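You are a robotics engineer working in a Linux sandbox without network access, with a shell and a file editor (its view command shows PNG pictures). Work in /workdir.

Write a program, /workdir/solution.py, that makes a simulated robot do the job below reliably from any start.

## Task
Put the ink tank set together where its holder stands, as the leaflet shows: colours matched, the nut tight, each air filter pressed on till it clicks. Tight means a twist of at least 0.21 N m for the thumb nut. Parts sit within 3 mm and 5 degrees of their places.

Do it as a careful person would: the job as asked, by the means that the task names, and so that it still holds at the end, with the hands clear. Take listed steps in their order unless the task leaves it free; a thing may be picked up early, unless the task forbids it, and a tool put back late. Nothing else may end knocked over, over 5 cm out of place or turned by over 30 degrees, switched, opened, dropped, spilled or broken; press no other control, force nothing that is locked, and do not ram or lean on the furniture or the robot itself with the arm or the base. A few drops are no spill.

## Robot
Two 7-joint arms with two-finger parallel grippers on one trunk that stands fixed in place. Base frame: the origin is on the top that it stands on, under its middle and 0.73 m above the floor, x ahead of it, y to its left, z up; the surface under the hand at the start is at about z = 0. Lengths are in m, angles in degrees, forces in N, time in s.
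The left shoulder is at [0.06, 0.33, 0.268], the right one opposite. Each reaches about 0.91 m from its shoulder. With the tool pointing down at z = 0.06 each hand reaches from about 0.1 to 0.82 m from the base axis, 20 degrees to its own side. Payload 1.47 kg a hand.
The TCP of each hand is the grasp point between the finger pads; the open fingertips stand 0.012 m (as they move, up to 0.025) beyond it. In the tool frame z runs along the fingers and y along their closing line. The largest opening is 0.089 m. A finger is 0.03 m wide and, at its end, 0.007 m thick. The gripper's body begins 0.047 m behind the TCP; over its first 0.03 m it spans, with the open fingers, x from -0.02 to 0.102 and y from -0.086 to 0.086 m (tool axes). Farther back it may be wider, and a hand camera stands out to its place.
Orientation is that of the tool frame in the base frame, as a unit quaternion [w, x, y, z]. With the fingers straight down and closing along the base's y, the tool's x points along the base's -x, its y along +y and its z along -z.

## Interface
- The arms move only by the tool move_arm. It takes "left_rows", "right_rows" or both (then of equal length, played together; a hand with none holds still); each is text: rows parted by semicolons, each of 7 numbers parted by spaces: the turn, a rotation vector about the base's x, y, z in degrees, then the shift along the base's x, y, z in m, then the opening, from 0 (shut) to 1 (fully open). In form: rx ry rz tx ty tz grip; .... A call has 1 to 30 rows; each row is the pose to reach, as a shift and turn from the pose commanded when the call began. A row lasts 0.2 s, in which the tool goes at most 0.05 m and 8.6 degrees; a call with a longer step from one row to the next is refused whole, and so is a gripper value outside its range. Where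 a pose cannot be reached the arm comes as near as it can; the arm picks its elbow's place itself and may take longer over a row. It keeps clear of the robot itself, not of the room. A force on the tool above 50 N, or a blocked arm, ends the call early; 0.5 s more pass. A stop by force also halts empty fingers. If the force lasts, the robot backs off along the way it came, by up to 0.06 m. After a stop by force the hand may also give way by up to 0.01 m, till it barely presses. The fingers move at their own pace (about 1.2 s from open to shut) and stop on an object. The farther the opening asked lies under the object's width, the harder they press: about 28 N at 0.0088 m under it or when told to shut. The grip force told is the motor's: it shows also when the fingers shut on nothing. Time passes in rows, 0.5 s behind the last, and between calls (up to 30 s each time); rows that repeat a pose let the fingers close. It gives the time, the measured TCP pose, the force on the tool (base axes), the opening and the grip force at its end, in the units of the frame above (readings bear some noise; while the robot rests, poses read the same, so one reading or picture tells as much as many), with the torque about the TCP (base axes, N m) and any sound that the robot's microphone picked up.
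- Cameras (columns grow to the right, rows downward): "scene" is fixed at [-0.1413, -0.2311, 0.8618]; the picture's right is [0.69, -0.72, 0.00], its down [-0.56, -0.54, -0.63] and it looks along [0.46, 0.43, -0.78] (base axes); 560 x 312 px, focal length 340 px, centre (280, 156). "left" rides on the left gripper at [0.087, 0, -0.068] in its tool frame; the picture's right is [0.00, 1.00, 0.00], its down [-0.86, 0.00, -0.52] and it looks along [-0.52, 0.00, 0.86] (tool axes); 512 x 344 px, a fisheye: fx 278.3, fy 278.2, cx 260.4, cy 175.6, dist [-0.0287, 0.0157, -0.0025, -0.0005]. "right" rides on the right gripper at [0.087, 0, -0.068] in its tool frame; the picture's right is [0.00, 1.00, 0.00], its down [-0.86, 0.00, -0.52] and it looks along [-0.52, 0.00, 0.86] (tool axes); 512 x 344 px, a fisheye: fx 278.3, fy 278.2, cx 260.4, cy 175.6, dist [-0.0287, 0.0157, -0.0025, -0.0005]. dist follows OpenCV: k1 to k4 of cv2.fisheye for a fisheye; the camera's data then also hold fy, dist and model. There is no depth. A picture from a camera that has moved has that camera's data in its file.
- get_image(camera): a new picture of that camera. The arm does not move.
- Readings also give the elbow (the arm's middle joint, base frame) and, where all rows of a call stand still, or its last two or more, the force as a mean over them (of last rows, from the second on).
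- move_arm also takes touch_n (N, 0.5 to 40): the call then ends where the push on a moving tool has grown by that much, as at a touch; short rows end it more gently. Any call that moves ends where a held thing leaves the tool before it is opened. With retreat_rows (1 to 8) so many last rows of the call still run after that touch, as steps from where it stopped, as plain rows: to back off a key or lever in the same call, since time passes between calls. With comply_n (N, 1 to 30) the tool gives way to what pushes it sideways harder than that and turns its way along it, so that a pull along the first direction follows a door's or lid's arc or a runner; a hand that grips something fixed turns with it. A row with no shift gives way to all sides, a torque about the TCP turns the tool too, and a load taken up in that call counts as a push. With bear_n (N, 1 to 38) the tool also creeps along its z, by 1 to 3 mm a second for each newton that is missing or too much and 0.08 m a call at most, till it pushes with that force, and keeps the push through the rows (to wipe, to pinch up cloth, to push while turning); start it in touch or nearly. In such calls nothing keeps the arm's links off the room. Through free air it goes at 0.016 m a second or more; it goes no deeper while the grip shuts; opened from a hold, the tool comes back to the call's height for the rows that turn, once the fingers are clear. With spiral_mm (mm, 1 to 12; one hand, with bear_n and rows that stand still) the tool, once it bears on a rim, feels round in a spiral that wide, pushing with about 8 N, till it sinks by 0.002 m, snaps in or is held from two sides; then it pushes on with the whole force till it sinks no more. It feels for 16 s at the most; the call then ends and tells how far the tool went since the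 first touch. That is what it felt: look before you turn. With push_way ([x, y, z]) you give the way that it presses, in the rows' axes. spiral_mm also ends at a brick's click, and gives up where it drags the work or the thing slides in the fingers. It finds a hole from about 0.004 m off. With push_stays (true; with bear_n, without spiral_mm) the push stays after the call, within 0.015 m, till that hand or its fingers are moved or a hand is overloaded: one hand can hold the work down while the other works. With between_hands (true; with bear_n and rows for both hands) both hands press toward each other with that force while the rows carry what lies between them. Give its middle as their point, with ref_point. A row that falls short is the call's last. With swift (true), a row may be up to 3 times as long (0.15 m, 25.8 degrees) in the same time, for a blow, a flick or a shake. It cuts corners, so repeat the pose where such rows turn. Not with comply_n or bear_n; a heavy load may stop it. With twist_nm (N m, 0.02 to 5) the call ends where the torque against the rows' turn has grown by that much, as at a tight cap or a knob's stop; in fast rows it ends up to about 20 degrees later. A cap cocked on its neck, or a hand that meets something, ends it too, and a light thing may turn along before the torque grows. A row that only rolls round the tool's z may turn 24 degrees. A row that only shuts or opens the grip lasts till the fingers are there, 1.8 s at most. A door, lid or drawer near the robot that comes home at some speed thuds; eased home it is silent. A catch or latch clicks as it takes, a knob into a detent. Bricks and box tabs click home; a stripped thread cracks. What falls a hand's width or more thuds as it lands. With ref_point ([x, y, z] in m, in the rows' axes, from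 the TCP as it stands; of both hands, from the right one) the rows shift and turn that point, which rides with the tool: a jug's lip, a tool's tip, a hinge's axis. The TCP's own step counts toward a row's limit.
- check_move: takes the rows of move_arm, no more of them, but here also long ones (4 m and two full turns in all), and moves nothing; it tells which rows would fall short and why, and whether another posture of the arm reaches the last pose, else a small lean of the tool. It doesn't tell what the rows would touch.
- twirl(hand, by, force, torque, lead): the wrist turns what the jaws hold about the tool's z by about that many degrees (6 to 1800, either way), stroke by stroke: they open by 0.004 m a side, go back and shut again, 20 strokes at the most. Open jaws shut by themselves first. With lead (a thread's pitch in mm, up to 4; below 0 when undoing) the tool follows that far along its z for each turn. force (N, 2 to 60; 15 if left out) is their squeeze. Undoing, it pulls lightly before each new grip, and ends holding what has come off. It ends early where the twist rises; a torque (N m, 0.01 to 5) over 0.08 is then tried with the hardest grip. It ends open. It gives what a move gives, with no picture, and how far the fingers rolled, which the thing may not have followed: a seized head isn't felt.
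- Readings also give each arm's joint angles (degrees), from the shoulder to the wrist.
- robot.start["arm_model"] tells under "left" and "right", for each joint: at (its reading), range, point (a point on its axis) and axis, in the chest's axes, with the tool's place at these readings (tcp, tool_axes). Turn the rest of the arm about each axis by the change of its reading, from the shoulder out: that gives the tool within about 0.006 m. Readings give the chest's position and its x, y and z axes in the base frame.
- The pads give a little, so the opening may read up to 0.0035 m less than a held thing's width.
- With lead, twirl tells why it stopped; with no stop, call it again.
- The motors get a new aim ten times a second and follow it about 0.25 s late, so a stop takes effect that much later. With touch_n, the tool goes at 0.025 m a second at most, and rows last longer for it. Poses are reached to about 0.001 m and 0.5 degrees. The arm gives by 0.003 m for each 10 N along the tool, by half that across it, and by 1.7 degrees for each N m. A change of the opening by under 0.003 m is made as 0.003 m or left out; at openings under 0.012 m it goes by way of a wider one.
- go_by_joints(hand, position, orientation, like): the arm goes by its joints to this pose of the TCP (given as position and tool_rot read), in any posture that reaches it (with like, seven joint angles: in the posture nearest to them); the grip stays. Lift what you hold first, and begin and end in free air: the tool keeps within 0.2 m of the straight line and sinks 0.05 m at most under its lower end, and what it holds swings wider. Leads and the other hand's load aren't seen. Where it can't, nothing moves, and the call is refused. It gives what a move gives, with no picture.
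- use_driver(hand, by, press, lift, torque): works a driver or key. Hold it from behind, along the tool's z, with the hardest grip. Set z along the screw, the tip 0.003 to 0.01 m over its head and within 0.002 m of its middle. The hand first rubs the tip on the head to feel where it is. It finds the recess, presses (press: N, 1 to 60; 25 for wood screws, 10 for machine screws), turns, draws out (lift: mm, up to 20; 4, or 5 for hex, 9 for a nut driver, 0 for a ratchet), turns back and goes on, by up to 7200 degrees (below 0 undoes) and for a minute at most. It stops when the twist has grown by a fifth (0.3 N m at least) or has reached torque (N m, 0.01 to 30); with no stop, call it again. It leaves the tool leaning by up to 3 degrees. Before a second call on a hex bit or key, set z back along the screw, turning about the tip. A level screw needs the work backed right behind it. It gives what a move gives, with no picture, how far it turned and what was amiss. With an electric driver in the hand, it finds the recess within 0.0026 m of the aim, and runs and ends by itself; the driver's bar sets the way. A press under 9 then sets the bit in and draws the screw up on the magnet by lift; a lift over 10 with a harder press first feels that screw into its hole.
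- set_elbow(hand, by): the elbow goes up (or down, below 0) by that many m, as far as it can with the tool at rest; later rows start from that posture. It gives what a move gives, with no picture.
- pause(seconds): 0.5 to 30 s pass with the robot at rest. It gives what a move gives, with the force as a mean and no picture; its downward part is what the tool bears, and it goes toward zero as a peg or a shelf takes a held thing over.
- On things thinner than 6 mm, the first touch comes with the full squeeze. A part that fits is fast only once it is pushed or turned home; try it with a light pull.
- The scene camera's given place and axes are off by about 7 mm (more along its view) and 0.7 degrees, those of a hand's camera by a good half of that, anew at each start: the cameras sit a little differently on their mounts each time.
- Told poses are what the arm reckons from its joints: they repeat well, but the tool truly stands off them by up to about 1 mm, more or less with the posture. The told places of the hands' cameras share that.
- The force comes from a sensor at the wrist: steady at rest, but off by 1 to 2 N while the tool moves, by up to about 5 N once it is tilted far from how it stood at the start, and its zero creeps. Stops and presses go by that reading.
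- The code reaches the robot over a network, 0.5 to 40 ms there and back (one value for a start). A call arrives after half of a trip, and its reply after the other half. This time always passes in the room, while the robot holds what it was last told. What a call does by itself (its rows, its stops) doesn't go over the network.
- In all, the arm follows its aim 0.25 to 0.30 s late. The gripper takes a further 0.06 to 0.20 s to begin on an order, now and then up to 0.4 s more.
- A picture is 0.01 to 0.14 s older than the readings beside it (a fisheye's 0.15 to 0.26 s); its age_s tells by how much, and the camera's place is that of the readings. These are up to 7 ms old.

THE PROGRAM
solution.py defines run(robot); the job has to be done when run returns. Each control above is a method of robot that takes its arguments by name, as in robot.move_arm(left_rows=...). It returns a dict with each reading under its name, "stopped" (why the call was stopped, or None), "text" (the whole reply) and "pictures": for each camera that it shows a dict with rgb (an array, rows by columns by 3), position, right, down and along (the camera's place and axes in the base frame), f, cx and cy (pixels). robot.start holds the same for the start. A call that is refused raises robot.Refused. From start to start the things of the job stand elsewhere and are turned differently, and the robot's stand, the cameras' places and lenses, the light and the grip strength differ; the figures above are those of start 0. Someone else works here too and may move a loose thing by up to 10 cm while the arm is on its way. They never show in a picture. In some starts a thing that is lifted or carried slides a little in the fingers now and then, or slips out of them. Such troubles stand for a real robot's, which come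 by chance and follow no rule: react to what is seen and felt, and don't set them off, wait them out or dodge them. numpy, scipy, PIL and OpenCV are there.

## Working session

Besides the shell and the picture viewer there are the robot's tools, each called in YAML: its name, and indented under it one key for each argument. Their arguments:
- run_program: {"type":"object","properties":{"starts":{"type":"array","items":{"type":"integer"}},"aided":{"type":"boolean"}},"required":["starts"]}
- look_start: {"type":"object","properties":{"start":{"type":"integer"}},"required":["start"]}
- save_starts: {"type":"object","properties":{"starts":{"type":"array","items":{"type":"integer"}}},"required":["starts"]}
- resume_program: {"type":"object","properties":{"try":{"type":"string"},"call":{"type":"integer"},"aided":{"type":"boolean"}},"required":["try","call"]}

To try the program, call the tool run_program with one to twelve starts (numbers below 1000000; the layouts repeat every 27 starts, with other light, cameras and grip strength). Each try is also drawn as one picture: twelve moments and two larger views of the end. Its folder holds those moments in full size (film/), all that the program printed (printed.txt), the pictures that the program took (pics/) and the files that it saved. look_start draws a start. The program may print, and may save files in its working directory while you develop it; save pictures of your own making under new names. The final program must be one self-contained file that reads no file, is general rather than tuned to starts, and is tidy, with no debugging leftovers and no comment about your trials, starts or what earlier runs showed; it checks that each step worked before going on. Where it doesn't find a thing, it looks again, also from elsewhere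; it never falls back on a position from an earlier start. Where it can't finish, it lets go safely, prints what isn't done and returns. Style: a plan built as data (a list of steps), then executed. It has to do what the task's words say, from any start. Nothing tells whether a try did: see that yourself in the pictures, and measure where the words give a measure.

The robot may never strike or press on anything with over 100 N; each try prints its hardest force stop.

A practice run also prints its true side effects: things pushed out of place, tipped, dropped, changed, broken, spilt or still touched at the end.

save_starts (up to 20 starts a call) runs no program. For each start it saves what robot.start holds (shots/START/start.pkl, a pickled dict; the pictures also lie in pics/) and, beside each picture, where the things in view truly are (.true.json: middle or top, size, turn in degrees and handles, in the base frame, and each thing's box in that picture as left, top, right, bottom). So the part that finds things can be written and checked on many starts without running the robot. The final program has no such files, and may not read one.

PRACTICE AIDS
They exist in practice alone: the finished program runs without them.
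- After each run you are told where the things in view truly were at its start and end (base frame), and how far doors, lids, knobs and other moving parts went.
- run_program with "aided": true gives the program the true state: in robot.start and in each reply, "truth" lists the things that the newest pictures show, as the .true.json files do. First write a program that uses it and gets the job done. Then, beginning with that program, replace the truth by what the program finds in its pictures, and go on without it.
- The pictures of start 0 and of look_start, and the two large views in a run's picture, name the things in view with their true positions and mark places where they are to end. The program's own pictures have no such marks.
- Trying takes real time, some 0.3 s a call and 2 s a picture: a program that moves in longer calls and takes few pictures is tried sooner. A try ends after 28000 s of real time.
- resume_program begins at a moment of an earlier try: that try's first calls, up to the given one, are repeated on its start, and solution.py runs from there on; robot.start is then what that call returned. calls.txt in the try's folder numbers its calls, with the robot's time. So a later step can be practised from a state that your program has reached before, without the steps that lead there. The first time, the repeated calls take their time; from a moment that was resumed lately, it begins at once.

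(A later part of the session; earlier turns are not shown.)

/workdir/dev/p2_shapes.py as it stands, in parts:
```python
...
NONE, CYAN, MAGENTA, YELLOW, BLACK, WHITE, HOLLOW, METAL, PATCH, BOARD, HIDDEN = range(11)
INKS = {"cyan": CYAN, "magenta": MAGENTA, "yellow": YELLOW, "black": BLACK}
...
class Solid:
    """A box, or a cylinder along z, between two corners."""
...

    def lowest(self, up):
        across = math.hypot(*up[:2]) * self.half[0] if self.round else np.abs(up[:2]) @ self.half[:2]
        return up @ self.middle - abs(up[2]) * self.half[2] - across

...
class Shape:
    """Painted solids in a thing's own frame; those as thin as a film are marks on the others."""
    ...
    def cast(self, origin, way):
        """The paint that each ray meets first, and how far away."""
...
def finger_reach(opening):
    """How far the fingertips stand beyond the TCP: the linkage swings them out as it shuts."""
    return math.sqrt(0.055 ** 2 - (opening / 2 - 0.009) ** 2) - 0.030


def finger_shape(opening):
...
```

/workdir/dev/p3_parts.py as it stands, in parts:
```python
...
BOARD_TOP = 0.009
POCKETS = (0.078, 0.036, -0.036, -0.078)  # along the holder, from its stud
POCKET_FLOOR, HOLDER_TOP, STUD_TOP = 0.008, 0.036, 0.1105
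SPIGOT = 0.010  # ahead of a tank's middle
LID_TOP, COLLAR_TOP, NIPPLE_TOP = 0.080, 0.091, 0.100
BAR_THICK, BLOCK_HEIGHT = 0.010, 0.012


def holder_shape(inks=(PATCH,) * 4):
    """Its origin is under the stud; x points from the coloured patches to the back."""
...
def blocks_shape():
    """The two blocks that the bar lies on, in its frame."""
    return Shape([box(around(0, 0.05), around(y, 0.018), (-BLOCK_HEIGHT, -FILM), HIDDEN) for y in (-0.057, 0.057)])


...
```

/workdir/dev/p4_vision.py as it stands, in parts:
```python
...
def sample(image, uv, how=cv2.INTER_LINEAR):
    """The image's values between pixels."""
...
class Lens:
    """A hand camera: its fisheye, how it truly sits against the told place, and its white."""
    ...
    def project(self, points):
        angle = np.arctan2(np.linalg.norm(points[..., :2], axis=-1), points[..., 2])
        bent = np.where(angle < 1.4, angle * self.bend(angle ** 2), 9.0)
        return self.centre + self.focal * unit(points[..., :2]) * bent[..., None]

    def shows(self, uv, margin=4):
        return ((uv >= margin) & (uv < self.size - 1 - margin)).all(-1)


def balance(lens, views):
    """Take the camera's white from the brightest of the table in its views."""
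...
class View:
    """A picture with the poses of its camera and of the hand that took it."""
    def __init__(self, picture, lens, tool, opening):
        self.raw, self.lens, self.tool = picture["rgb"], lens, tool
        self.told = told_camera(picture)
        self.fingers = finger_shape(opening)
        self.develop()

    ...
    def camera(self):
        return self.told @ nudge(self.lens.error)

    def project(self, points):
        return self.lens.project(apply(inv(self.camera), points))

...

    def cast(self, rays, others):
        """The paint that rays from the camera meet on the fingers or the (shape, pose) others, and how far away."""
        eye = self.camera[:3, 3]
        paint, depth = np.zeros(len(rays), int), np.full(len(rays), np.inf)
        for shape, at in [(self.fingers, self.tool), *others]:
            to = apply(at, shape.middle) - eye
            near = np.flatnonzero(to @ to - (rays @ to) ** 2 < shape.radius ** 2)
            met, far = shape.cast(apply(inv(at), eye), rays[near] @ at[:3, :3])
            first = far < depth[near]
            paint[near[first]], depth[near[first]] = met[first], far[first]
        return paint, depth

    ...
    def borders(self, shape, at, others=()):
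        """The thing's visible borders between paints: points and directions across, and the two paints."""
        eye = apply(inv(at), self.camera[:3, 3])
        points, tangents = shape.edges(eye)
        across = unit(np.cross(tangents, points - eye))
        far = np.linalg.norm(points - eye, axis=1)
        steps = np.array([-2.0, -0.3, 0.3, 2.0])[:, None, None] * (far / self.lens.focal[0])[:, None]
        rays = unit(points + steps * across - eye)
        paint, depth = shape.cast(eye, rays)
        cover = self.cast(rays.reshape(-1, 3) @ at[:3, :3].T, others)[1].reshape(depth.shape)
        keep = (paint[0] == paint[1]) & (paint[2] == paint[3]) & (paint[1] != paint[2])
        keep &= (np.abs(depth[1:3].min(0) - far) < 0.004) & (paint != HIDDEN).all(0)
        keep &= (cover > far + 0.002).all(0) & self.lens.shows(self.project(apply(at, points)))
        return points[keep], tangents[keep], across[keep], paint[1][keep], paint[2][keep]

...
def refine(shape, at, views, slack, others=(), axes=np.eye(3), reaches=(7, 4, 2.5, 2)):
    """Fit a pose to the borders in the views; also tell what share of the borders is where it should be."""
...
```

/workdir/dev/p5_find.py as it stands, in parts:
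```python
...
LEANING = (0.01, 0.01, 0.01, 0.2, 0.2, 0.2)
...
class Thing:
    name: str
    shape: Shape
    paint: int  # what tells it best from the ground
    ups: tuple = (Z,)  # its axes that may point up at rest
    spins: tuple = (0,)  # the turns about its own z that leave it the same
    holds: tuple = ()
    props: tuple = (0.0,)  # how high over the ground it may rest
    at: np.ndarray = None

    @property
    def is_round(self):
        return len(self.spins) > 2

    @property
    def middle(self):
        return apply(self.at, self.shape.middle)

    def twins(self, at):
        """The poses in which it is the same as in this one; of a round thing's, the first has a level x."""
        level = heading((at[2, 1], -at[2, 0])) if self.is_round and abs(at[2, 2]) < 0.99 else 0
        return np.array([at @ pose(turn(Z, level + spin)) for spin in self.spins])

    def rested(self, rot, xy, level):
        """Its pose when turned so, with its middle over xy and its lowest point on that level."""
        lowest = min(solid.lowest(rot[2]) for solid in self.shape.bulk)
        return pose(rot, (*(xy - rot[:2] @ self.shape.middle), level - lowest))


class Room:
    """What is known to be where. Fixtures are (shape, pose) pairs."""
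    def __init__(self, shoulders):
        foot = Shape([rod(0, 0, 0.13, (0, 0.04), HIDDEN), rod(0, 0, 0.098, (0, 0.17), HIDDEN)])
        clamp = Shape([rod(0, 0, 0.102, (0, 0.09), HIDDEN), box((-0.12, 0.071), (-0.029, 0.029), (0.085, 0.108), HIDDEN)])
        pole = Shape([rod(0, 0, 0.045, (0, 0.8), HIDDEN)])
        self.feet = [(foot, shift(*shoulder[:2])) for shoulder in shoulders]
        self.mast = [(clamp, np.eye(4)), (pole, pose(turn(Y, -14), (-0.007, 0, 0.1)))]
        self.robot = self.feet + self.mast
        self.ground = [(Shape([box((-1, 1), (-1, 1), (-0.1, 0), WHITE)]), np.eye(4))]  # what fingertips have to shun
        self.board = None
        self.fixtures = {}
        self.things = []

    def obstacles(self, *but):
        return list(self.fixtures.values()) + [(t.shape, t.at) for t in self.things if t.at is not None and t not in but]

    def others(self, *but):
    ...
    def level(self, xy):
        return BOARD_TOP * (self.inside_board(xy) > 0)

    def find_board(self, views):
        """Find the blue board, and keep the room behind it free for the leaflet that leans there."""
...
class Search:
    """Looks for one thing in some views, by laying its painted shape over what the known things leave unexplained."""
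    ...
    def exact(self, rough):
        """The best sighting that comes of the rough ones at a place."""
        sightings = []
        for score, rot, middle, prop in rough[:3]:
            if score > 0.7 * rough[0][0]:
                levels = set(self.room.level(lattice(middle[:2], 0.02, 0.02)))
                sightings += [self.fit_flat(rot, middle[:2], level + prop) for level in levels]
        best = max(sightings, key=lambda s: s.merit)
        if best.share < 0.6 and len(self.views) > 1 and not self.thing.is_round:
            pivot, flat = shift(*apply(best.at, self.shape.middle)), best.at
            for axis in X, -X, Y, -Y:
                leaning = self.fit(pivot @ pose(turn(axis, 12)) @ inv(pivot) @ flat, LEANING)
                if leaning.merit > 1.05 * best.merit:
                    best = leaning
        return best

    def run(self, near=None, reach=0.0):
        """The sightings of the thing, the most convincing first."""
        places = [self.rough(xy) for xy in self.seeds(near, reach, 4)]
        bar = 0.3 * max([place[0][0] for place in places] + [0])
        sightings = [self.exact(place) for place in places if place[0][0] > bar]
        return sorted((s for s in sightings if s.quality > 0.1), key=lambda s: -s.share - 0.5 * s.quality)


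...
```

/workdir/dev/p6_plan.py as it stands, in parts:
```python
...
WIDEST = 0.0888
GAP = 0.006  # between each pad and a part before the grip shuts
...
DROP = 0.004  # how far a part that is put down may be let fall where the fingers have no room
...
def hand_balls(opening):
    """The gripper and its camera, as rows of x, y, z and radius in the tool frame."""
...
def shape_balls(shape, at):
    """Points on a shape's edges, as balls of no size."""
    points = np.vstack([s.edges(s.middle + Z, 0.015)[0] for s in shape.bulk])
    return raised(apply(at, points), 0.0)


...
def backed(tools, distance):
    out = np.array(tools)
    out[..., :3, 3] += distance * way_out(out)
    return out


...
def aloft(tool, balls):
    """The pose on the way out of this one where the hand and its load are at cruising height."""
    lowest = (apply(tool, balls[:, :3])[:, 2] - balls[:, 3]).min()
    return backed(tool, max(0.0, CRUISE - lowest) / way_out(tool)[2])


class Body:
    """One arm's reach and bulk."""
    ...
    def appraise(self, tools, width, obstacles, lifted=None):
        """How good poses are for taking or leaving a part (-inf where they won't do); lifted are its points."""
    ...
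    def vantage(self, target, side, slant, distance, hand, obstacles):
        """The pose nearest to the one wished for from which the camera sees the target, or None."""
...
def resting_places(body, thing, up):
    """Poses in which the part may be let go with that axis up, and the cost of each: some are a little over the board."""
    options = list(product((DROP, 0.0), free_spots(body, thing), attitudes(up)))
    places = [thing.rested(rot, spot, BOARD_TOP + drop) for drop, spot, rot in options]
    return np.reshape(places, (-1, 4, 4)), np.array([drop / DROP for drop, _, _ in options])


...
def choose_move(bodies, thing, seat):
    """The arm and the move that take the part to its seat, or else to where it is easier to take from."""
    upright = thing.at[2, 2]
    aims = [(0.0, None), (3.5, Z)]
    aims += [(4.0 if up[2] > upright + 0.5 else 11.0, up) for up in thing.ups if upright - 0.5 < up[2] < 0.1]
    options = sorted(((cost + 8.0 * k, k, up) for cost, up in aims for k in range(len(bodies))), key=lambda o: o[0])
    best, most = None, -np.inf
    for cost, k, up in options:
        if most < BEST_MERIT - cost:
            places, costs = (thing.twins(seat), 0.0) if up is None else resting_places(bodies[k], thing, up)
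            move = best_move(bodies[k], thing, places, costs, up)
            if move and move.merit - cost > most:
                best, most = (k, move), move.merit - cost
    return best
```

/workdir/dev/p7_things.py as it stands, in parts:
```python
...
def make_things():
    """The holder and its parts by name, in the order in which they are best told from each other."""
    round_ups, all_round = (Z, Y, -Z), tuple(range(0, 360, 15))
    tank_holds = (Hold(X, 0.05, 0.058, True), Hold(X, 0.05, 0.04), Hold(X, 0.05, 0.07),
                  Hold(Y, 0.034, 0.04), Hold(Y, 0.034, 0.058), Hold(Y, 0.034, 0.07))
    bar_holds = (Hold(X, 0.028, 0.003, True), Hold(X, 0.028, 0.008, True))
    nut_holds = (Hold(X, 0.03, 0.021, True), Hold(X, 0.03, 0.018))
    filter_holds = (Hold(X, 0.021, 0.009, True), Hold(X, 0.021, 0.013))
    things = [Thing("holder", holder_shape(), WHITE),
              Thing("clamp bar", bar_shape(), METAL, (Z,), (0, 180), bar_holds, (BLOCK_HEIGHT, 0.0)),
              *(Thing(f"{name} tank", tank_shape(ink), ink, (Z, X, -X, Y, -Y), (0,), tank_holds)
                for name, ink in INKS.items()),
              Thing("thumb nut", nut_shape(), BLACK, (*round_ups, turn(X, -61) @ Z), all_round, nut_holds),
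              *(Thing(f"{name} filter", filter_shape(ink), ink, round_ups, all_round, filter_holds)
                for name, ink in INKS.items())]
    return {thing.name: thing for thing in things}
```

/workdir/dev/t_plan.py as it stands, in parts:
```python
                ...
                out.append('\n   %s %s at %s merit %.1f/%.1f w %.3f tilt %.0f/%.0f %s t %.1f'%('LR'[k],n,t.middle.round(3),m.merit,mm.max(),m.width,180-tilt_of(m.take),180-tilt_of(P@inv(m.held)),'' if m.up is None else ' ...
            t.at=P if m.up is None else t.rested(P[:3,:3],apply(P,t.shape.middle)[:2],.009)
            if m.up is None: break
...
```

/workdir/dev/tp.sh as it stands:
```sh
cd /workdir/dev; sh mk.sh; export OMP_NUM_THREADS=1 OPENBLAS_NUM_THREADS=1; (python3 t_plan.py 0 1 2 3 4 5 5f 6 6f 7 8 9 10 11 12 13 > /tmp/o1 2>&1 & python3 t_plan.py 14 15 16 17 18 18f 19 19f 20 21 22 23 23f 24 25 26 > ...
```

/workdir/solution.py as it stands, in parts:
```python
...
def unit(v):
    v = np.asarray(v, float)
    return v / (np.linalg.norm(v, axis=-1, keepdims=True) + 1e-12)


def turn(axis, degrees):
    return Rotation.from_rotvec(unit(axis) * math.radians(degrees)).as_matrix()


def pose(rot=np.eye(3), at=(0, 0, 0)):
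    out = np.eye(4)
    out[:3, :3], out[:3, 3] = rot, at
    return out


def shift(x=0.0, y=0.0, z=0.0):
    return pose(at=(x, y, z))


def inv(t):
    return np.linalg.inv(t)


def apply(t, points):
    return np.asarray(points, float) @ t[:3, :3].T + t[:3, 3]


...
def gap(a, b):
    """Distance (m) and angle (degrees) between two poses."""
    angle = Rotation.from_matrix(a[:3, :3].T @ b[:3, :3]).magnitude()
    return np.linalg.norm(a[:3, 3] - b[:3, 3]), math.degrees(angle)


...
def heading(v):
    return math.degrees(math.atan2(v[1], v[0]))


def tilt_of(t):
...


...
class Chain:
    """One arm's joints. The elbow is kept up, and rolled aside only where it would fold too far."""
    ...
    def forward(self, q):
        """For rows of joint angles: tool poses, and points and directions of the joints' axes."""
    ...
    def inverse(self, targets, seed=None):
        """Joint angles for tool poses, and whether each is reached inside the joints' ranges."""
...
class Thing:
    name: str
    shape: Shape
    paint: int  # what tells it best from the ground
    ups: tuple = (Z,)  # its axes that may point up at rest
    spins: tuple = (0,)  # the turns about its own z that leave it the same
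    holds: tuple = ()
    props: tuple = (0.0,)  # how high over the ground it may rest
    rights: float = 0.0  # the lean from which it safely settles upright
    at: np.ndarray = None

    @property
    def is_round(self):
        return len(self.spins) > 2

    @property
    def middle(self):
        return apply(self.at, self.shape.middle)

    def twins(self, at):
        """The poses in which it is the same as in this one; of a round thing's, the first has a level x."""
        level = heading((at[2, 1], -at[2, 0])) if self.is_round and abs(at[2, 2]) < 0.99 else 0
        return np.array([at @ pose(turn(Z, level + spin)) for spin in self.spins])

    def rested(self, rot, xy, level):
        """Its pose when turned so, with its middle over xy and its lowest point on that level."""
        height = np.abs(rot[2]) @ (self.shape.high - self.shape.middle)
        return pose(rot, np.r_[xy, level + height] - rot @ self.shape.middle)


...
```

```bash
cd /workdir/dev; df -h /workdir | tail -1; du -sh /workdir/runs; python3 - <<'E'
s=open('p5_find.py').read()
s=s.replace('''    at: np.ndarray = None

    @property
    def is_round''','''    rights: float = 0.0  # the lean from which it safely settles upright
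    at: np.ndarray = None

    @property
    def is_round''')
s=s.replace('''        self.things = []

    def obstacles(self, *but):
        return list(self.fixtures.values()) + [(t.shape, t.at) for t in self.things if t.at is not None and t not in but]
''','''        self.things = []  # those that stand loose

    def obstacles(self, *but):
        return [*self.fixtures.values(), *((t.shape, t.at) for t in self.things if t.at is not None and t not in but)]
''')
s=s.replace("if best.share < 0.6 and len(self.views) > 1 and not self.thing.is_round:","if best.share < (0.45 if self.thing.is_round else 0.65):")
open('p5_find.py','w').write(s)

s=open('p6_plan.py').read()
s=s.replace("aims = [(0.0, None), (3.5, Z)]","aims = [(0.0, None), (3.5, Z if upright > 0.9 else turn(X, thing.rights) @ Z)]")
open('p6_plan.py','w').write(s)
s=open('p7_things.py').read()
s=s.replace("all_round, filter_holds)","all_round, filter_holds, rights=20.0)")
open('p7_things.py','w').write(s)
s=open('t_plan.py').read()
s=s.replace("t.rested(P[:3,:3],apply","t.rested(np.eye(3) if t.is_round and m.up[2]>.5 else P[:3,:3],apply")
open('t_plan.py','w').write(s)

s=open('p4_vision.py').read()
s=s.replace("        self.fingers = finger_shape(opening)\n","        self.riders = [(finger_shape(opening), tool)]  # the fingers, and what they hold\n")
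s=s.replace('''    def cast(self, rays, others):
        """The paint that rays from the camera meet on the fingers or the (shape, pose) others, and how far away."""''','''    def cast(self, rays, others, but=None):
        """The paint that rays from the camera meet on the riders or the (shape, pose) others, and how far away."""''')
s=s.replace("for shape, at in [(self.fingers, self.tool), *others]:","for shape, at in [rider for rider in self.riders if rider[0] is not but] + list(others):")
s=s.replace("@ at[:3, :3].T, others)[1]","@ at[:3, :3].T, others, shape)[1]")
open('p4_vision.py','w').write(s)

s=open('p2_shapes.py').read()
s=s.replace('''    def lowest(self, up):''','''    def shifted(self, by):
        return Solid(self.low + by, self.high + by, self.paint, self.round)

    def lowest(self, up):''')
open('p2_shapes.py','w').write(s)
E
cat > p8_arm.py <<'E'


# ---------------------------------------------------------------- an arm at work

class Trouble(Exception):
    """A try at a step went wrong; astray are the things that have to be found anew."""

    def __init__(self, why, *astray):
        super().__init__(why)
        self.astray = astray


class Arm:
    """One arm's controls, with what it last read and what it holds."""

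    def __init__(self, robot, hand, room):
        self.robot, self.hand, self.room = robot, hand, room
        self.body = Body(robot.start, hand, room)
        self.lens = Lens(robot.start["pictures"][hand])
        self.calibrated = False
        self.load = self.held = self.width = None  # the part in the fingers, its pose there and its width
        self.heard = ""
        self.read(robot.start)
        self.grip = self.opening

    def read(self, reply):
        w, *xyz = reply[f"{self.hand}_tool_rot"]
        self.tool = pose(Rotation.from_quat([*xyz, w]).as_matrix(), reply[f"{self.hand}_position"])
        self.joints = np.array(reply[f"{self.hand}_joint angles"])
        self.force = np.array(reply[f"{self.hand}_ft_force"])
        self.opening = reply[f"{self.hand}_opening"]
        self.stopped = reply.get("stopped")
        self.heard += str(reply.get("heard") or "")

    def call(self, control, **arguments):
        self.read(getattr(self.robot, control)(**arguments))
        if self.load and self.opening < self.width - 0.005:
            thing = self.load
            self.unload()
            raise Trouble(f"the {thing.name} slipped out of the fingers", thing)

    def expect_free_way(self):
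        """A move that should have met nothing must not have been stopped."""
        if self.stopped:
            why = self.stopped
            self.call("pause", seconds=1.0)
            raise Trouble(f"the {self.hand} arm was stopped: {why}")

    def rows(self, steps, **options):
        """Play steps, each a turn and a shift from the commanded pose."""
        text = ";".join(" ".join(f"{v:.5f}" for v in (*step, min(1.0, self.grip / WIDEST))) for step in steps)
        self.call("move_arm", **{f"{self.hand}_rows": text}, **options)

    def step(self, by):
        self.rows([(0, 0, 0, *by)] * 3)

    def toward(self, target, pace, **options):
        spin = Rotation.from_matrix(target[:3, :3] @ self.tool[:3, :3].T).as_rotvec(degrees=True)
        way = target[:3, 3] - self.tool[:3, 3]
        count = min(30, math.ceil(max(np.linalg.norm(way) / pace, np.linalg.norm(spin) / 6, 1)))
        self.rows(np.outer(np.arange(1, count + 1) / count, [*spin, *way]), **options)

    def expect_at(self, target):
        if not np.less(gap(self.tool, target), (0.004, 3)).all():
            self.body.refused.append(target)
            raise Trouble(f"the {self.hand} arm fell short")

    def go(self, target):
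        """Go straight to a pose through free air."""
        self.toward(target, 0.02)
        self.expect_free_way()
        self.expect_at(target)

    def creep(self, target, touch=5.0):
        """Go straight toward a pose till something is touched; tell how far off that was."""
        self.toward(target, 0.004, touch_n=touch)
        if not self.stopped:
            self.expect_at(target)
        return gap(self.tool, target)[0]

    def set_grip(self, opening):
        self.grip = opening
        self.rows([np.zeros(6)])

    def balls(self):
        hand = hand_balls(self.opening)
        return np.vstack([hand, shape_balls(self.load.shape, self.held)]) if self.load else hand

    def rise(self):
        target = aloft(self.tool, self.balls())
        if gap(self.tool, target)[0] > 0.003:
            self.go(target)

    def swing(self, joints, splits=2):
        tool = self.body.chain.forward(joints)[0][0]
        *xyz, w = Rotation.from_matrix(tool[:3, :3]).as_quat().tolist()
        try:
            self.call("go_by_joints", hand=self.hand, position=tool[:3, 3].tolist(), orientation=[w, *xyz], like=joints.tolist())
        except self.robot.Refused as refusal:
            if not splits:
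                raise Trouble(f"the {self.hand} arm can't get there: {refusal}") from refusal
            self.swing((self.joints + joints) / 2, splits - 1)
            self.swing(joints, splits - 1)
        self.expect_free_way()

    def travel(self, target):
        """Rise, and cross over to where the way to the target leaves the cruising height."""
        self.rise()
        self.body.refused.append(target)
        route = self.body.route(self.joints, target, self.balls(), self.room.obstacles())
        if route is None:
            raise Trouble(f"the {self.hand} arm has no free way")
        try:
            for joints in route:
                self.swing(joints)
        except Trouble as trouble:
            if trouble.astray:
                self.body.refused.pop()
            raise
        self.body.refused.pop()

    def look(self):
        self.call("pause", seconds=0.5)
        view = View(self.robot.get_image(camera=self.hand)["pictures"][self.hand], self.lens, self.tool, self.opening)
        if self.load:
            self.held = self.find_load(view)
            view.riders.append((self.load.shape, self.tool @ self.held))
        return view

    def look_at(self, target, side, slant, distance):
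        """A view of the target from about there, in a list that is empty if the arm can't get there."""
        tool = self.body.vantage(target, side, slant, distance, self.balls(), self.room.obstacles())
        if tool is None:
            return []
        try:
            self.travel(tool)
        except Trouble as trouble:
            if trouble.astray:
                raise
            return []
        return [self.look()]

    def find_load(self, view):
        """Where the part now sits between the pads; the less it has to have slid, the likelier."""
        shape, still = self.load.shape, 1e-6
        middle = shift(*apply(self.held, shape.middle))

        def fit(x, z, swing, slack, bonus):
            start = shift(x, 0, z) @ middle @ pose(turn(Y, swing)) @ inv(middle) @ self.held
            at, share = refine(shape, self.tool @ start, [view], slack, axes=self.tool[:3, :3])
            return share + bonus, inv(self.tool) @ at

        across = [0.003, still, still, still, still, still]
        sliding = [0.003, still, 0.003, still, still, still]
        swinging = [0.003, still, 0.003, still, 0.05, still]
        fits = [fit(0, 0, 0, across, 0.1), fit(0, 0, 0, swinging, 0.0)]
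        for x, z in product((0, -0.005, 0.005), (0, 0.005, 0.01)):
            fits.append(fit(x, z, 0, sliding, 0.05))
        if max(merit for merit, _ in fits) < 0.55:
            fits += [fit(x, z, swing, swinging, 0.0) for x, z, swing in product((0, -0.008, 0.008), (0, 0.008), (-10, 0, 10))]
        merit, held = max(fits, key=lambda f: f[0])
        return held if merit > 0.35 else self.held

    def take_up(self, thing, held, width):
        """Shut the fingers on a part and make sure that it is between them."""
        self.set_grip(0.0)
        if abs(self.opening - width + 0.0005) > 0.003:
            raise Trouble(f"the fingers didn't shut on the {thing.name}", thing)
        self.load, self.held, self.width = thing, held, width
        self.room.things.remove(thing)

    def unload(self):
        """The part has left the fingers: it is taken to rest under where it was."""
        thing, at = self.load, self.tool @ self.held
        xy = apply(at, thing.shape.middle)[:2]
        thing.at = thing.rested(at[:3, :3], xy, self.room.level(xy))
        self.room.things.append(thing)
        self.load = None

    def release(self):
        if self.load:
            self.unload()
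        self.set_grip(self.opening + 2 * GAP)

    def relax(self, tare):
        """Give way till the tool hardly presses on anything."""
        for _ in range(6):
            push = self.force - tare
            if np.linalg.norm(push) < 2.5:
                break
            self.step(0.0004 * push)

    def feel_for_hole(self, tare):
        self.rows([np.zeros(6)] * 4, bear_n=9, spiral_mm=4)
        self.relax(tare)

    def press_till_click(self):
        """Press down in small steps that give way sideways, so that the push stays straight; then ease off."""
        self.step(np.zeros(3))
        tare, way = self.force, np.zeros(3)
        self.heard = ""
        for _ in range(18):
            push = self.force - tare
            if "snap" in self.heard or push[2] > 38 or self.stopped:
                break
            by = np.array([0.0003 * push[0], 0.0003 * push[1], -0.002])
            self.step(by)
            way += by
        if not self.stopped:
            self.step(-way)
        self.relax(tare)
        return "snap" in self.heard

    def resists_twist(self, torque):
        """Grip what is between the fingers and try to turn it on."""
        self.set_grip(0.0)
        self.rows(np.outer(np.arange(1, 29) * 0.25, [*self.tool[:3, 2], 0, 0, 0]), twist_nm=torque)
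        resists = "torque" in (self.stopped or "")
        self.release()
        return resists
E
cat > p9_job.py <<'E'


# ---------------------------------------------------------------- the job

SWEEP = [((0.16, 0.55), 0), ((0.40, 0.50), 0), ((0.27, 0.56), -90), ((0.28, 0.30), -90), ((0.15, 0.15), 0),
         ((0.40, 0.17), 0), ((0.28, 0.05), 90), ((0.28, -0.18), 90), ((0.39, -0.12), 0), ((0.15, -0.12), 0)]
RESTING = (0.01, 0.01, 1e-6, 1e-6, 1e-6, 0.2)  # slack of a pose that can only have been pushed along
STANDING = (0.002, 0.002, 0.0003, 0.001, 0.001, 0.003)  # and of the holder's from one view to the next
NUT_TORQUE, NUT_TEST = 0.3, 0.25
TRIES = 10


@dataclass
class Seat:
    """A part's place in the holder's frame, with two heights over it."""
    at: np.ndarray
    rim: float  # where the part first meets what it goes into or onto
    rest: float = 0.0  # where it comes to rest till it is turned or pressed home


def make_seats(inks):
    lid = POCKET_FLOOR + LID_TOP
    seats = {"clamp bar": Seat(shift(z=lid), STUD_TOP - lid),
             "thumb nut": Seat(shift(z=lid + BAR_THICK), STUD_TOP - lid - BAR_THICK, 0.0065)}
    for name, ink in INKS.items():
        y = POCKETS[inks.index(ink)]
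        seats[f"{name} tank"] = Seat(shift(SPIGOT, y, POCKET_FLOOR), HOLDER_TOP - POCKET_FLOOR)
        seats[f"{name} filter"] = Seat(shift(0, y, POCKET_FLOOR + NIPPLE_TOP - 0.0075), 0.0075, 0.0015)
    return seats


def levelled(at, about=(0, 0, 0)):
    """The same pose without its tilt; the point about stays where it is."""
    rot = turn(Z, heading(at[:3, 0]))
    return pose(rot, apply(at, about) - rot @ about)


class Job:
    """The steps that a plan is made of. Each raises Trouble unless it has seen or felt that it worked."""

    def __init__(self, robot):
        self.things = make_things()
        self.holder = self.things["holder"]
        self.room = Room([Chain(robot.start, hand).shoulder for hand in ("left", "right")])
        self.room.things = list(self.things.values())
        self.arms = [Arm(robot, hand, self.room) for hand in ("left", "right")]
        self.arm = None  # the one at work
        self.inks = self.seats = None
        self.fitted, self.clicked, self.astray = [], [], []
        self.sweeps = 0

    # ---- looking

    def employ(self, arm):
        """Put this arm to work, with the other one parked out of its way."""
        if arm is not self.arm:
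            idle = self.arms[arm is self.arms[0]]
            idle.body.neighbour = arm.body.balls(arm.joints)
            idle.travel(idle.body.parking)
            for one, other in permutations(self.arms):
                one.body.neighbour = other.body.balls(other.body.chain.inverse(other.body.parking)[0])
            self.arm = arm
        if self.seats and not arm.calibrated:
            views = self.circle(self.holder.middle, 4)
            balance(arm.lens, views)
            self.calibrate(views, [0])

    def sweep(self):
        """Views of the whole area, from other sides each time."""
        self.sweeps += 1
        turned, slant = (0, 150, -70)[self.sweeps % 3 - 1], 20 if self.sweeps < 4 else 35
        return sum((self.arm.look_at(np.r_[xy, 0.02], side + turned, slant, 0.36) for xy, side in SWEEP), [])

    def circle(self, target, count, distance=0.25):
        """Close views of a place from all round."""
        outward = heading(target - self.arm.body.chain.shoulder)
        sides = outward + (np.arange(count) - (count - 1) / 2) * 360 / count
        if self.arm.joints[6] > 0:
            sides = sides[::-1]
        views = sum((self.arm.look_at(target, side, 32, distance) for side in sides), [])
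        if not views:
            raise Trouble("there is no way to get a close look")
        return views

    def calibrate(self, views, flips):
        """Find how the hand's camera truly sits, and with it which way round the holder stands."""
        lens, holder, fits = self.arm.lens, self.holder, []
        for flip in flips:
            lens.error = np.zeros(6)
            start = levelled(holder.at) @ shift(SPIGOT) @ pose(turn(Z, flip)) @ shift(-SPIGOT)
            start[2, 3] = BOARD_TOP
            fits.append((*calibrate(lens, holder.shape, start, views, self.room.others(holder)), lens.error))
        at, share, lens.error = max(fits, key=lambda fit: fit[1])
        if share < 0.55:
            lens.error = np.zeros(6)
            raise Trouble("the holder doesn't look as it should")
        holder.at, self.arm.calibrated = levelled(at), True

    def read_patches(self, views):
        """The inks that the holder's patches ask for, pocket by pocket."""
        votes = np.zeros((len(POCKETS), BLACK + 1))
        for view, (k, y) in product(views, enumerate(POCKETS)):
            points = apply(self.holder.at, [(x, y + d, z) for x, z in ((-0.033, POCKET_FLOOR), (-0.023, 0.022))
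                                            for d in (-0.007, 0, 0.007)])
            uv = view.project(points)
            shown = view.lens.shows(uv) & (view.cast(unit(points - view.camera[:3, 3]), self.room.others())[0] == PATCH)
            votes[k] += [sample(like, uv) @ shown for like in view.like[:BLACK + 1]]
        inks = max(permutations(INKS.values()), key=lambda order: votes[range(len(order)), order].sum())
        if (votes.argmax(1) == inks).sum() < 3:
            raise Trouble("the holder's patches can't be read")
        return inks

    def assembly(self, *but):
        """The holder's shape with the parts that are in it."""
        parts = [solid.shifted(self.seats[part.name].at[:3, 3])
                 for part in self.fitted if part not in but for solid in part.shape.solids]
        return Shape(holder_shape(self.inks).solids + parts, 0.005)

    def confirm(self, thing, guess):
        """Look for a thing closely round where it is guessed to be."""
        for _ in range(2):
            middle = apply(guess, thing.shape.middle)
            search = Search(self.room, thing, self.circle(middle, 3, 0.23 + 0.6 * thing.shape.radius))
            sightings = search.run(middle, 0.16)[:1]
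            if not any(sighting.sure for sighting in sightings):
                sightings.append(search.fit(guess, LEANING))
            best = max(sightings, key=lambda sighting: sighting.rank)
            if np.linalg.norm(apply(best.at, thing.shape.middle) - middle) < 0.04:
                if best.sure:
                    thing.at = best.at
                return best.sure
            guess = best.at
        return False

    def locate(self, thing):
        """Make sure where a thing is: first where it was, then wherever a new sweep suggests."""
        if thing.at is not None and self.confirm(thing, thing.at):
            return
        for _ in range(2):
            if any(self.confirm(thing, sighting.at) for sighting in Search(self.room, thing, self.sweep()).run()[:3]):
                return
        thing.at = None
        raise Trouble(f"the {thing.name} isn't found")

    def watch(self, view, near, *but):
        """Make sure that the loose things round a place still are where they were."""
        moved = []
        for thing in self.room.things:
            if thing not in but and thing.at is not None and np.linalg.norm(thing.middle[:2] - near[:2]) < 0.22:
                match = view.match(thing.shape, thing.at, 3, self.room.others(thing))
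                if match.expected > 20 and match.weight.sum() < 0.25 * match.expected and thing.doubts < 2:
                    thing.doubts += 1
                    moved.append(thing)
        if moved:
            raise Trouble(f"the {moved[0].name} is no longer where it was", *moved)

    def follow_holder(self, seat):
        """Look at the holder from where the hand is, which also shows how a part sits in the fingers."""
        holder, view = self.holder, self.arm.look()
        at, share = refine(holder.shape, holder.at, [view], STANDING, self.room.others(holder), reaches=(5, 3, 2, 2))
        if share < 0.4:
            raise Trouble("the holder is no longer where it was", holder)
        holder.at = levelled(at, seat.at[:3, 3])
        return view

    def sits(self, thing, at, height=0.0):
        """Whether a part in this pose is at its seat, or no more than that height over it."""
        off = inv(self.holder.at @ self.seats[thing.name].at) @ at
        turned = 0 if thing.is_round else min(gap(off, pose(turn(Z, spin)))[1] for spin in thing.spins)
        return (math.hypot(*apply(off, thing.shape.middle)[:2] - thing.shape.middle[:2]) < 0.0025
                and -0.003 < off[2, 3] < height + 0.003 and max(turned, tilt_of(off) / (1 + thing.is_round)) < 4.5)

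    # ---- handling

    def take(self, thing, move):
        arm = self.arm
        arm.travel(move.take)
        arm.set_grip(move.width + 2 * GAP)
        view, take = arm.look(), move.take
        self.watch(view, thing.middle, thing)
        for closer in True, False:
            at, share = refine(thing.shape, thing.at, [view], RESTING, self.room.others(thing))
            if share < 0.35 or np.linalg.norm(apply(at, thing.shape.middle) - thing.middle) > 0.006:
                raise Trouble(f"the {thing.name} is no longer where it was", thing)
            take, thing.at = at @ inv(thing.at) @ take, at
            if not closer or gap(arm.tool, take)[0] < 0.11:
                break
            arm.go(backed(take, 0.07))
            view = arm.look()
        arm.go(backed(take, gap(arm.tool, take)[0] - 0.005))
        if arm.creep(take) > 0.003:
            arm.body.refused.append(take)
            raise Trouble(f"the hand met something on its way to the {thing.name}", thing)
        if arm.stopped:
            arm.step(0.001 * Z)
        short = apply(inv(arm.tool), take[:3, 3]) * (1, 0, 1)
        arm.take_up(thing, shift(*short) @ move.held, move.width)
        arm.rise()

    def put_down(self, *ups):
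        """Put the part in the hand down on a free spot, with the first of these axes up that can be."""
        arm, thing = self.arm, self.arm.load
        arm.look()
        for up in ups:
            places, costs = resting_places(arm.body, thing, up)
            merit = arm.body.appraise(places @ inv(arm.held), arm.width, self.room.obstacles()) - costs
            if np.isfinite(merit).any():
                break
        else:
            raise Trouble(f"there is no place for the {thing.name}")
        place = places[merit.argmax()]
        arm.travel(place @ inv(arm.held))
        self.watch(arm.look(), place[:3, 3])
        tool = place @ inv(arm.held)
        if arm.creep(backed(tool, 0.012)) > 0.003 or arm.creep(shift(z=0.008) @ tool) > 0.003:
            arm.body.refused.append(tool)
            raise Trouble(f"something is in the way of the {thing.name}")
        arm.creep(shift(z=-DROP - 0.002) @ tool, 4.0)
        arm.release()
        arm.rise()

    def lower(self, seat, twin):
        """Let the part in the hand down onto its seat; tell whether it got there."""
        arm = self.arm

        def over(height):
            return shift(z=height) @ self.holder.at @ twin @ inv(arm.held)

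        if arm.creep(over(seat.rim + 0.01)) > 0.003:
            return False
        self.follow_holder(seat)
        arm.go(over(seat.rim + 0.004))
        arm.step(np.zeros(3))
        tare = arm.force
        for feel in True, True, False:
            height = arm.tool[2, 3] - over(seat.rest)[2, 3]
            arm.creep(shift(z=-height - 0.004) @ arm.tool)
            if arm.tool[2, 3] - over(seat.rest)[2, 3] < 0.003:
                return True
            if feel:
                arm.feel_for_hole(tare)
        return False

    def insert(self, seat):
        arm, thing = self.arm, self.arm.load
        twins = thing.twins(seat.at)

        def merits():
            return arm.body.appraise(self.holder.at @ twins @ inv(arm.held), arm.width, self.room.obstacles())

        best = merits().argmax()
        arm.travel(self.holder.at @ twins[best] @ inv(arm.held))
        arm.heard = ""
        for _ in range(2):
            self.follow_holder(seat)
            if not np.isfinite(merits()[best]):
                raise Trouble(f"the {thing.name} can't be fitted as it is held")
            if self.lower(seat, twins[best]):
                break
            arm.rise()
        else:
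            raise Trouble(f"the {thing.name} doesn't go on")
        at = arm.tool @ arm.held
        arm.release()
        thing.at = at
        if "snap" in arm.heard:
            self.clicked.append(thing)
        arm.go(shift(z=0.05) @ arm.tool)
        view = self.follow_holder(seat)
        thing.at, share = refine(thing.shape, at, [view], (0.002, 0.002, 0.002, 0.01, 0.01, 0.01), self.room.others(thing))
        if share < 0.3 or not self.sits(thing, thing.at, seat.rest):
            raise Trouble(f"the {thing.name} doesn't look seated")

    def come_over(self, thing, width, tips):
        """Bring the fingers, that far open, to just over a fitted round part; tell the pose with their tips at that height."""
        seat = self.seats[thing.name]
        held = shift(z=finger_reach(width) + tips) @ pose(turn(X, 180))
        twins, others = thing.twins(seat.at), [(self.assembly(thing), self.holder.at), *self.room.obstacles(self.holder)]
        for arm in sorted(self.arms, key=lambda a: a is not self.arm):
            merit = arm.body.appraise(self.holder.at @ twins @ inv(held), width, others)
            if np.isfinite(merit).any():
                break
        else:
            raise Trouble(f"no hand gets at the {thing.name}")
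        self.employ(arm)
        place = twins[merit.argmax()] @ inv(held)
        if gap(arm.tool, self.holder.at @ place)[1] < 20 and math.dist(arm.tool[:2, 3], (self.holder.at @ place)[:2, 3]) < 0.015:
            arm.go(shift(z=0.04) @ self.holder.at @ place)
        else:
            arm.travel(self.holder.at @ place)
        self.follow_holder(seat)
        return self.holder.at @ place

    def recover(self):
        """Get the hand free and up, find what is astray, and put down what the hand still holds."""
        arm = self.arm
        if arm:
            if not arm.load and arm.grip == 0:
                arm.release()
            arm.rise()
        while self.astray:
            thing = self.astray.pop()
            if thing in self.room.things:
                self.locate(thing)
        if self.seats and self.holder.at is None:
            self.locate(self.holder)
        if arm and arm.load:
            self.put_down(*arm.load.ups)

    # ---- the steps

    def survey(self):
        """Find the board, the holder, the inks that it asks for and the loose parts."""
        self.seats = None
        self.employ(self.arms[0])
        views = self.sweep()
        balance(self.arm.lens, views)
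        sightings = self.room.find_board(views) and Search(self.room, self.holder, views).run()
        if not sightings:
            raise Trouble("the holder isn't found")
        self.holder.at = sightings[0].at
        close = self.circle(self.holder.middle, 4)
        self.calibrate(close, [0, 180])
        self.inks = self.read_patches(close)
        self.holder.shape = self.assembly()
        self.room.find_board(views + close)
        doubtful = []
        for thing in list(self.things.values())[1:]:
            sightings = Search(self.room, thing, views + close).run()
            thing.at = sightings[0].at if sightings else None
            if sightings and not sightings[0].sure:
                self.confirm(thing, thing.at)
            if len(thing.props) > 1 and sightings and thing.at[2, 3] > BOARD_TOP + BLOCK_HEIGHT / 2:
                self.room.fixtures["blocks"] = blocks_shape(), thing.at
        self.seats = make_seats(self.inks)

    def fit(self, name):
        """Bring a part to its seat, by way of a free spot where it can't be taken as it has to go in."""
        thing, seat = self.things[name], self.seats[name]
        for _ in range(4):
            self.locate(thing)
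            if self.sits(thing, thing.at, seat.rest):
                break
            choice = choose_move([arm.body for arm in self.arms], thing, self.holder.at @ seat.at)
            if choice is None:
                raise Trouble(f"no hand gets at the {name}")
            k, move = choice
            self.employ(self.arms[k])
            self.take(thing, move)
            if move.up is None:
                self.insert(seat)
                break
            self.put_down(move.up, *thing.ups)
        else:
            raise Trouble(f"the {name} can't be taken as it has to go in")
        self.room.things.remove(thing)
        self.fitted.append(thing)
        self.holder.shape = self.assembly()
        for other in self.room.things:
            other.doubts = 0

    def tighten(self, name):
        """Run the nut down till it takes the torque, and try that it holds."""
        nut, seat = self.things[name], self.seats[name]
        width, tips = nut.holds[0].width, 0.015
        home = self.come_over(nut, width, tips)
        arm = self.arm
        arm.set_grip(width + 2 * GAP)
        height = np.clip(nut.at[2, 3] - (self.holder.at @ seat.at)[2, 3], 0, seat.rest)
        if arm.creep(shift(z=height) @ home) > 0.003:
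            raise Trouble("the hand met something on its way to the nut", self.holder)
        for _ in range(8):
            arm.call("twirl", hand=arm.hand, by=720, lead=1.0, torque=NUT_TORQUE, force=20)
            arm.grip, stopped = arm.opening, arm.stopped
            height = arm.tool[2, 3] - home[2, 3]
            nut.at = shift(z=height) @ self.holder.at @ seat.at
            if height < -0.0005:
                arm.step(-height * Z)
            if stopped and arm.resists_twist(NUT_TEST):
                if height > 0.003:
                    raise Trouble("the nut binds before it is down")
                return
        raise Trouble("the nut doesn't get tight")

    def click(self, name):
        """Press a filter home with the shut fingertips."""
        thing = self.things[name]
        if thing in self.clicked:
            return
        top = self.come_over(thing, 0.0, FILTER_HEIGHT)
        arm = self.arm
        arm.set_grip(0.0)
        arm.go(shift(z=0.008) @ top)
        arm.heard = ""
        if not 0.001 < arm.creep(shift(z=-0.005) @ top, 3.0) < 0.011:
            raise Trouble(f"the {name} isn't felt where it should be", self.holder)
        if "snap" not in arm.heard and not arm.press_till_click():
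            raise Trouble(f"the {name} doesn't click")
        self.clicked.append(thing)

    def review(self):
        """Look at the finished set from all round."""
        holder = self.holder
        views = self.circle(holder.middle, 3, 0.27)
        holder.at = levelled(refine(holder.shape, holder.at, views, STANDING, self.room.others(holder))[0])
        for part in self.fitted:
            others = [(self.assembly(part), holder.at), *self.room.robot]
            at, share = refine(part.shape, holder.at @ self.seats[part.name].at, views, (0.002,) * 3 + (0.01,) * 3, others)
            if share < 0.25 or not self.sits(part, at):
                raise Trouble(f"the {part.name} doesn't look seated")

    def withdraw(self):
        if self.arm:
            self.arm.travel(self.arm.body.parking)


# ---------------------------------------------------------------- the plan

@dataclass
class Step:
    title: str
    action: callable
    arguments: tuple = ()
    tries: int = TRIES
    vital: bool = True  # whether the steps after it depend on it


def make_plan(job):
    plan = [Step("find the holder and the parts", job.survey, tries=3)]
    plan += [Step(f"put the {ink} tank into its pocket", job.fit, (f"{ink} tank",)) for ink in INKS]
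    plan += [Step("lay the clamp bar over the tanks", job.fit, ("clamp bar",)),
             Step("put the thumb nut on the stud", job.fit, ("thumb nut",)),
             Step("tighten the thumb nut", job.tighten, ("thumb nut",), tries=3)]
    for ink in INKS:
        plan += [Step(f"put the {ink} filter on its tank", job.fit, (f"{ink} filter",)),
                 Step(f"press the {ink} filter till it clicks", job.click, (f"{ink} filter",), tries=4, vital=False)]
    return plan + [Step("check the finished set", job.review, tries=1, vital=False)]


def attempt(robot, job, step):
    """Try a step till it has worked; tell whether it has."""
    for trial in range(step.tries):
        try:
            if trial or job.astray:
                job.recover()
            step.action(*step.arguments)
            return True
        except (Trouble, robot.Refused) as trouble:
            print(f"{step.title}: {trouble}")
            job.astray += [thing for thing in getattr(trouble, "astray", ()) if thing not in job.astray]
    return False


def run(robot):
    job = Job(robot)
    undone, blocked = [], False
    for step in make_plan(job):
        if blocked or not attempt(robot, job, step):
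            undone.append(step.title)
            blocked = blocked or step.vital
    job.astray.clear()
    for step in Step("let go", job.recover, tries=3), Step("take the hands clear", job.withdraw, tries=3):
        if not attempt(robot, job, step):
            undone.append(step.title)
    print("Not done: " + "; ".join(undone) if undone else "The set is put together.")
E
python3 - <<'E'
s=open('/workdir/dev/p5_find.py').read()
s=s.replace("    at: np.ndarray = None\n","    at: np.ndarray = None\n    doubts: int = 0  # how often it has been looked for anew on suspicion\n")
s=s.replace("key=lambda s: -s.share - 0.5 * s.quality)","key=lambda s: -s.rank)")
s=s.replace('''    @property
    def sure(self):''','''    @property
    def rank(self):
        return self.share + 0.5 * self.quality

    @property
    def sure(self):''')
open('/workdir/dev/p5_find.py','w').write(s)
s=open('/workdir/dev/p3_parts.py').read()
s=s.replace("BAR_THICK, BLOCK_HEIGHT = 0.010, 0.012\n","BAR_THICK, BLOCK_HEIGHT, FILTER_HEIGHT = 0.010, 0.012, 0.021\n")
open('/workdir/dev/p3_parts.py','w').write(s)
E
cat > tail.py <<'E'


# ================= development only
import pickle, time, functools, traceback, os
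np.set_printoptions(precision=4, suppress=True, linewidth=220)
class Dev:
    out=None; clock=0; n=0; npic=0; truth=None; depth=0
def say(*a):
    if Dev.out is None: Dev.out=open(os.environ.get('DEVLOG','log.txt'),'w')
    print('%4d %5.0f'%(Dev.n,Dev.clock),*a,file=Dev.out,flush=True)
def mm(v): return '['+' '.join('%.1f'%(1000*x) for x in v)+']'
def sp(at): return 'None' if at is None else mm(at[:3,3])+' tilt %.1f yaw %.1f'%(tilt_of(at),heading(at[:3,0]))
class Proxy:
    def __init__(s,robot):
        s.r,s.start,s.Refused=robot,robot.start,robot.Refused; s.f=open('calls.pkl','wb'); s.dump('start',{},robot.start)
    def dump(s,name,kw,o):
        if isinstance(o,dict):
            o=dict(o); o['pictures']={c:dict(p,rgb=cv2.imencode('.png',p['rgb'])[1]) for c,p in (o.get('pictures') or {}).items()}
        pickle.dump((name,kw,o),s.f); s.f.flush()
    def __getattr__(s,name):
        def f(**kw):
            Dev.n+=1
            try: o=getattr(s.r,name)(**kw)
            except s.Refused as e: s.dump(name,kw,str(e)); say('REFUSED',name,str(e)[:200]); raise
            s.dump(name,kw,o); note(name,kw,o); return o
        return f
def note(name,kw,o):
    Dev.clock=o.get('clock',Dev.clock)
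    if name=='get_image': Dev.npic+=1; return
    h=kw.get('hand') or ('right' if 'right_rows' in kw else 'left')
    odd=o.get('stopped') or o.get('heard') or 'out of reach' in o['text']
    if odd or name=='twirl' or any(k in kw for k in('touch_n','bear_n','twist_nm')) or (name=='move_arm' and kw[h+'_rows'].count(';')in(0,2)):
        opts={k:v for k,v in kw.items() if 'rows' not in k and k not in('position','orientation','like','hand')}
        say('    .',name,opts or '',mm(o[h+'_position']),'F',o[h+'_ft_force'],'op',o[h+'_opening'],'HEARD '+str(o['heard']) if o.get('heard') else '',(o.get('stopped') or '').split('): ')[-1][:70],[l[:150] for l in o['text'].split('\n') if 'out of reach' in l or 'since the first' in l or 'rolled' in l or 'stops so far' in l] or '')
def hook(owner,name,after=None,before=None):
    g=globals(); f=g[name] if owner is None else getattr(owner,name)
    @functools.wraps(f)
    def w(*a,**k):
        if before: before(*a,**k)
        r=f(*a,**k)
        if after: after(r,*a,**k)
        return r
    if owner is None: g[name]=w
    else: setattr(owner,name,w)
def quiet(owner,name):
    f=getattr(owner,name)
    def w(*a,**k):
        Dev.depth+=1
        try: return f(*a,**k)
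        finally: Dev.depth-=1
    setattr(owner,name,w)
quiet(Search,'run'); quiet(Arm,'find_load')
Dev.best=[]
def _ref(r,shape,at,views,*a,**k):
    Dev.best.append(r[1])
    if not Dev.depth: say('  refine pic',Dev.npic,'r %.3f'%shape.radius,'d',mm(apply(r[0],shape.middle)-apply(at,shape.middle)),'rot',Rotation.from_matrix(r[0][:3,:3]@at[:3,:3].T).as_rotvec(degrees=True).round(1),'share %.2f'%r[1])
hook(None,'refine',_ref)
hook(None,'calibrate',lambda r,lens,*a:say('  calibrate',sp(r[0]),'share %.2f'%r[1],mm(lens.error)))
hook(Search,'run',lambda r,s,*a:say('  search',s.thing.name,'pic',Dev.npic,len(s.views),'views:',' | '.join('%s q %.2f sh %.2f'%(sp(x.at),x.quality,x.share) for x in r[:3])))
hook(Arm,'find_load',lambda r,s,v:say('  in hand pic',Dev.npic,'d',mm(apply(r,s.load.shape.middle)-apply(s.held,s.load.shape.middle)),'rot %.1f'%Rotation.from_matrix(r[:3,:3]@s.held[:3,:3].T).as_rotvec(degrees=True)[1],'shares',np.round(Dev.best[:3],2),'%.2f'%max(Dev.best)),lambda *a:Dev.best.clear())
hook(None,'choose_move',lambda r,b,t,s:say('  move',None if r is None else '%s merit %.1f w %.3f up %s tool %s held %s'%('LR'[r[0]],r[1].merit,r[1].width,r[1].up,sp(r[1].take),mm(r[1].held[:3,3]))))
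def _watch(s,view,near,*but):
    o=[]
    for t in s.room.things:
        if t not in but and t.at is not None and np.linalg.norm(t.middle[:2]-near[:2])<0.22:
            m=view.match(t.shape,t.at,3,s.room.others(t))
            if m.expected>20: o.append('%s %.2f/%d'%(t.name,m.weight.sum()/m.expected,m.expected))
    say('  watch pic',Dev.npic,o)
hook(Job,'watch',None,_watch)
hook(Job,'lower',lambda r,s,seat,twin:say('  lowered',r,'off',mm((s.arm.tool@s.arm.held)[:3,3]-(s.holder.at@seat.at)[:3,3]),'rest %.1f'%(seat.rest*1000)))
hook(Job,'read_patches',lambda r,*a:say('  inks',r))
hook(Room,'find_board',lambda r,s,v:say('  board',r and (sp(s.board[1]),mm(s.board[0].high))))
hook(Job,'put_down',lambda r,s,*a:say('  put down',sp(s.room.things[-1].at)))
hook(Body,'route',lambda r,*a:(r is None or len(r)>1) and say('  route',r and len(r)))
hook(Body,'vantage',lambda r,s,t,*a:r is None and say('  no vantage',t))
hook(None,'attempt',None,lambda r,j,s:say('STEP',s.title))
hook(Trouble,'__init__',lambda r,s,*a:say('TROUBLE',a[0]))
_run=run
def run(robot):
    _run(Proxy(robot)); say('END pics',Dev.npic,'cpu %.0f'%time.process_time())
E
sh mk.sh tail.py; python3 -c "
import sys; sys.path.insert(0,'/workdir'); import solution"; wc -l ../solution.py
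```

```text
/dev/vda        252G  1.8G   80G   3% /
331M	/workdir/runs
1925 ../solution.py
```

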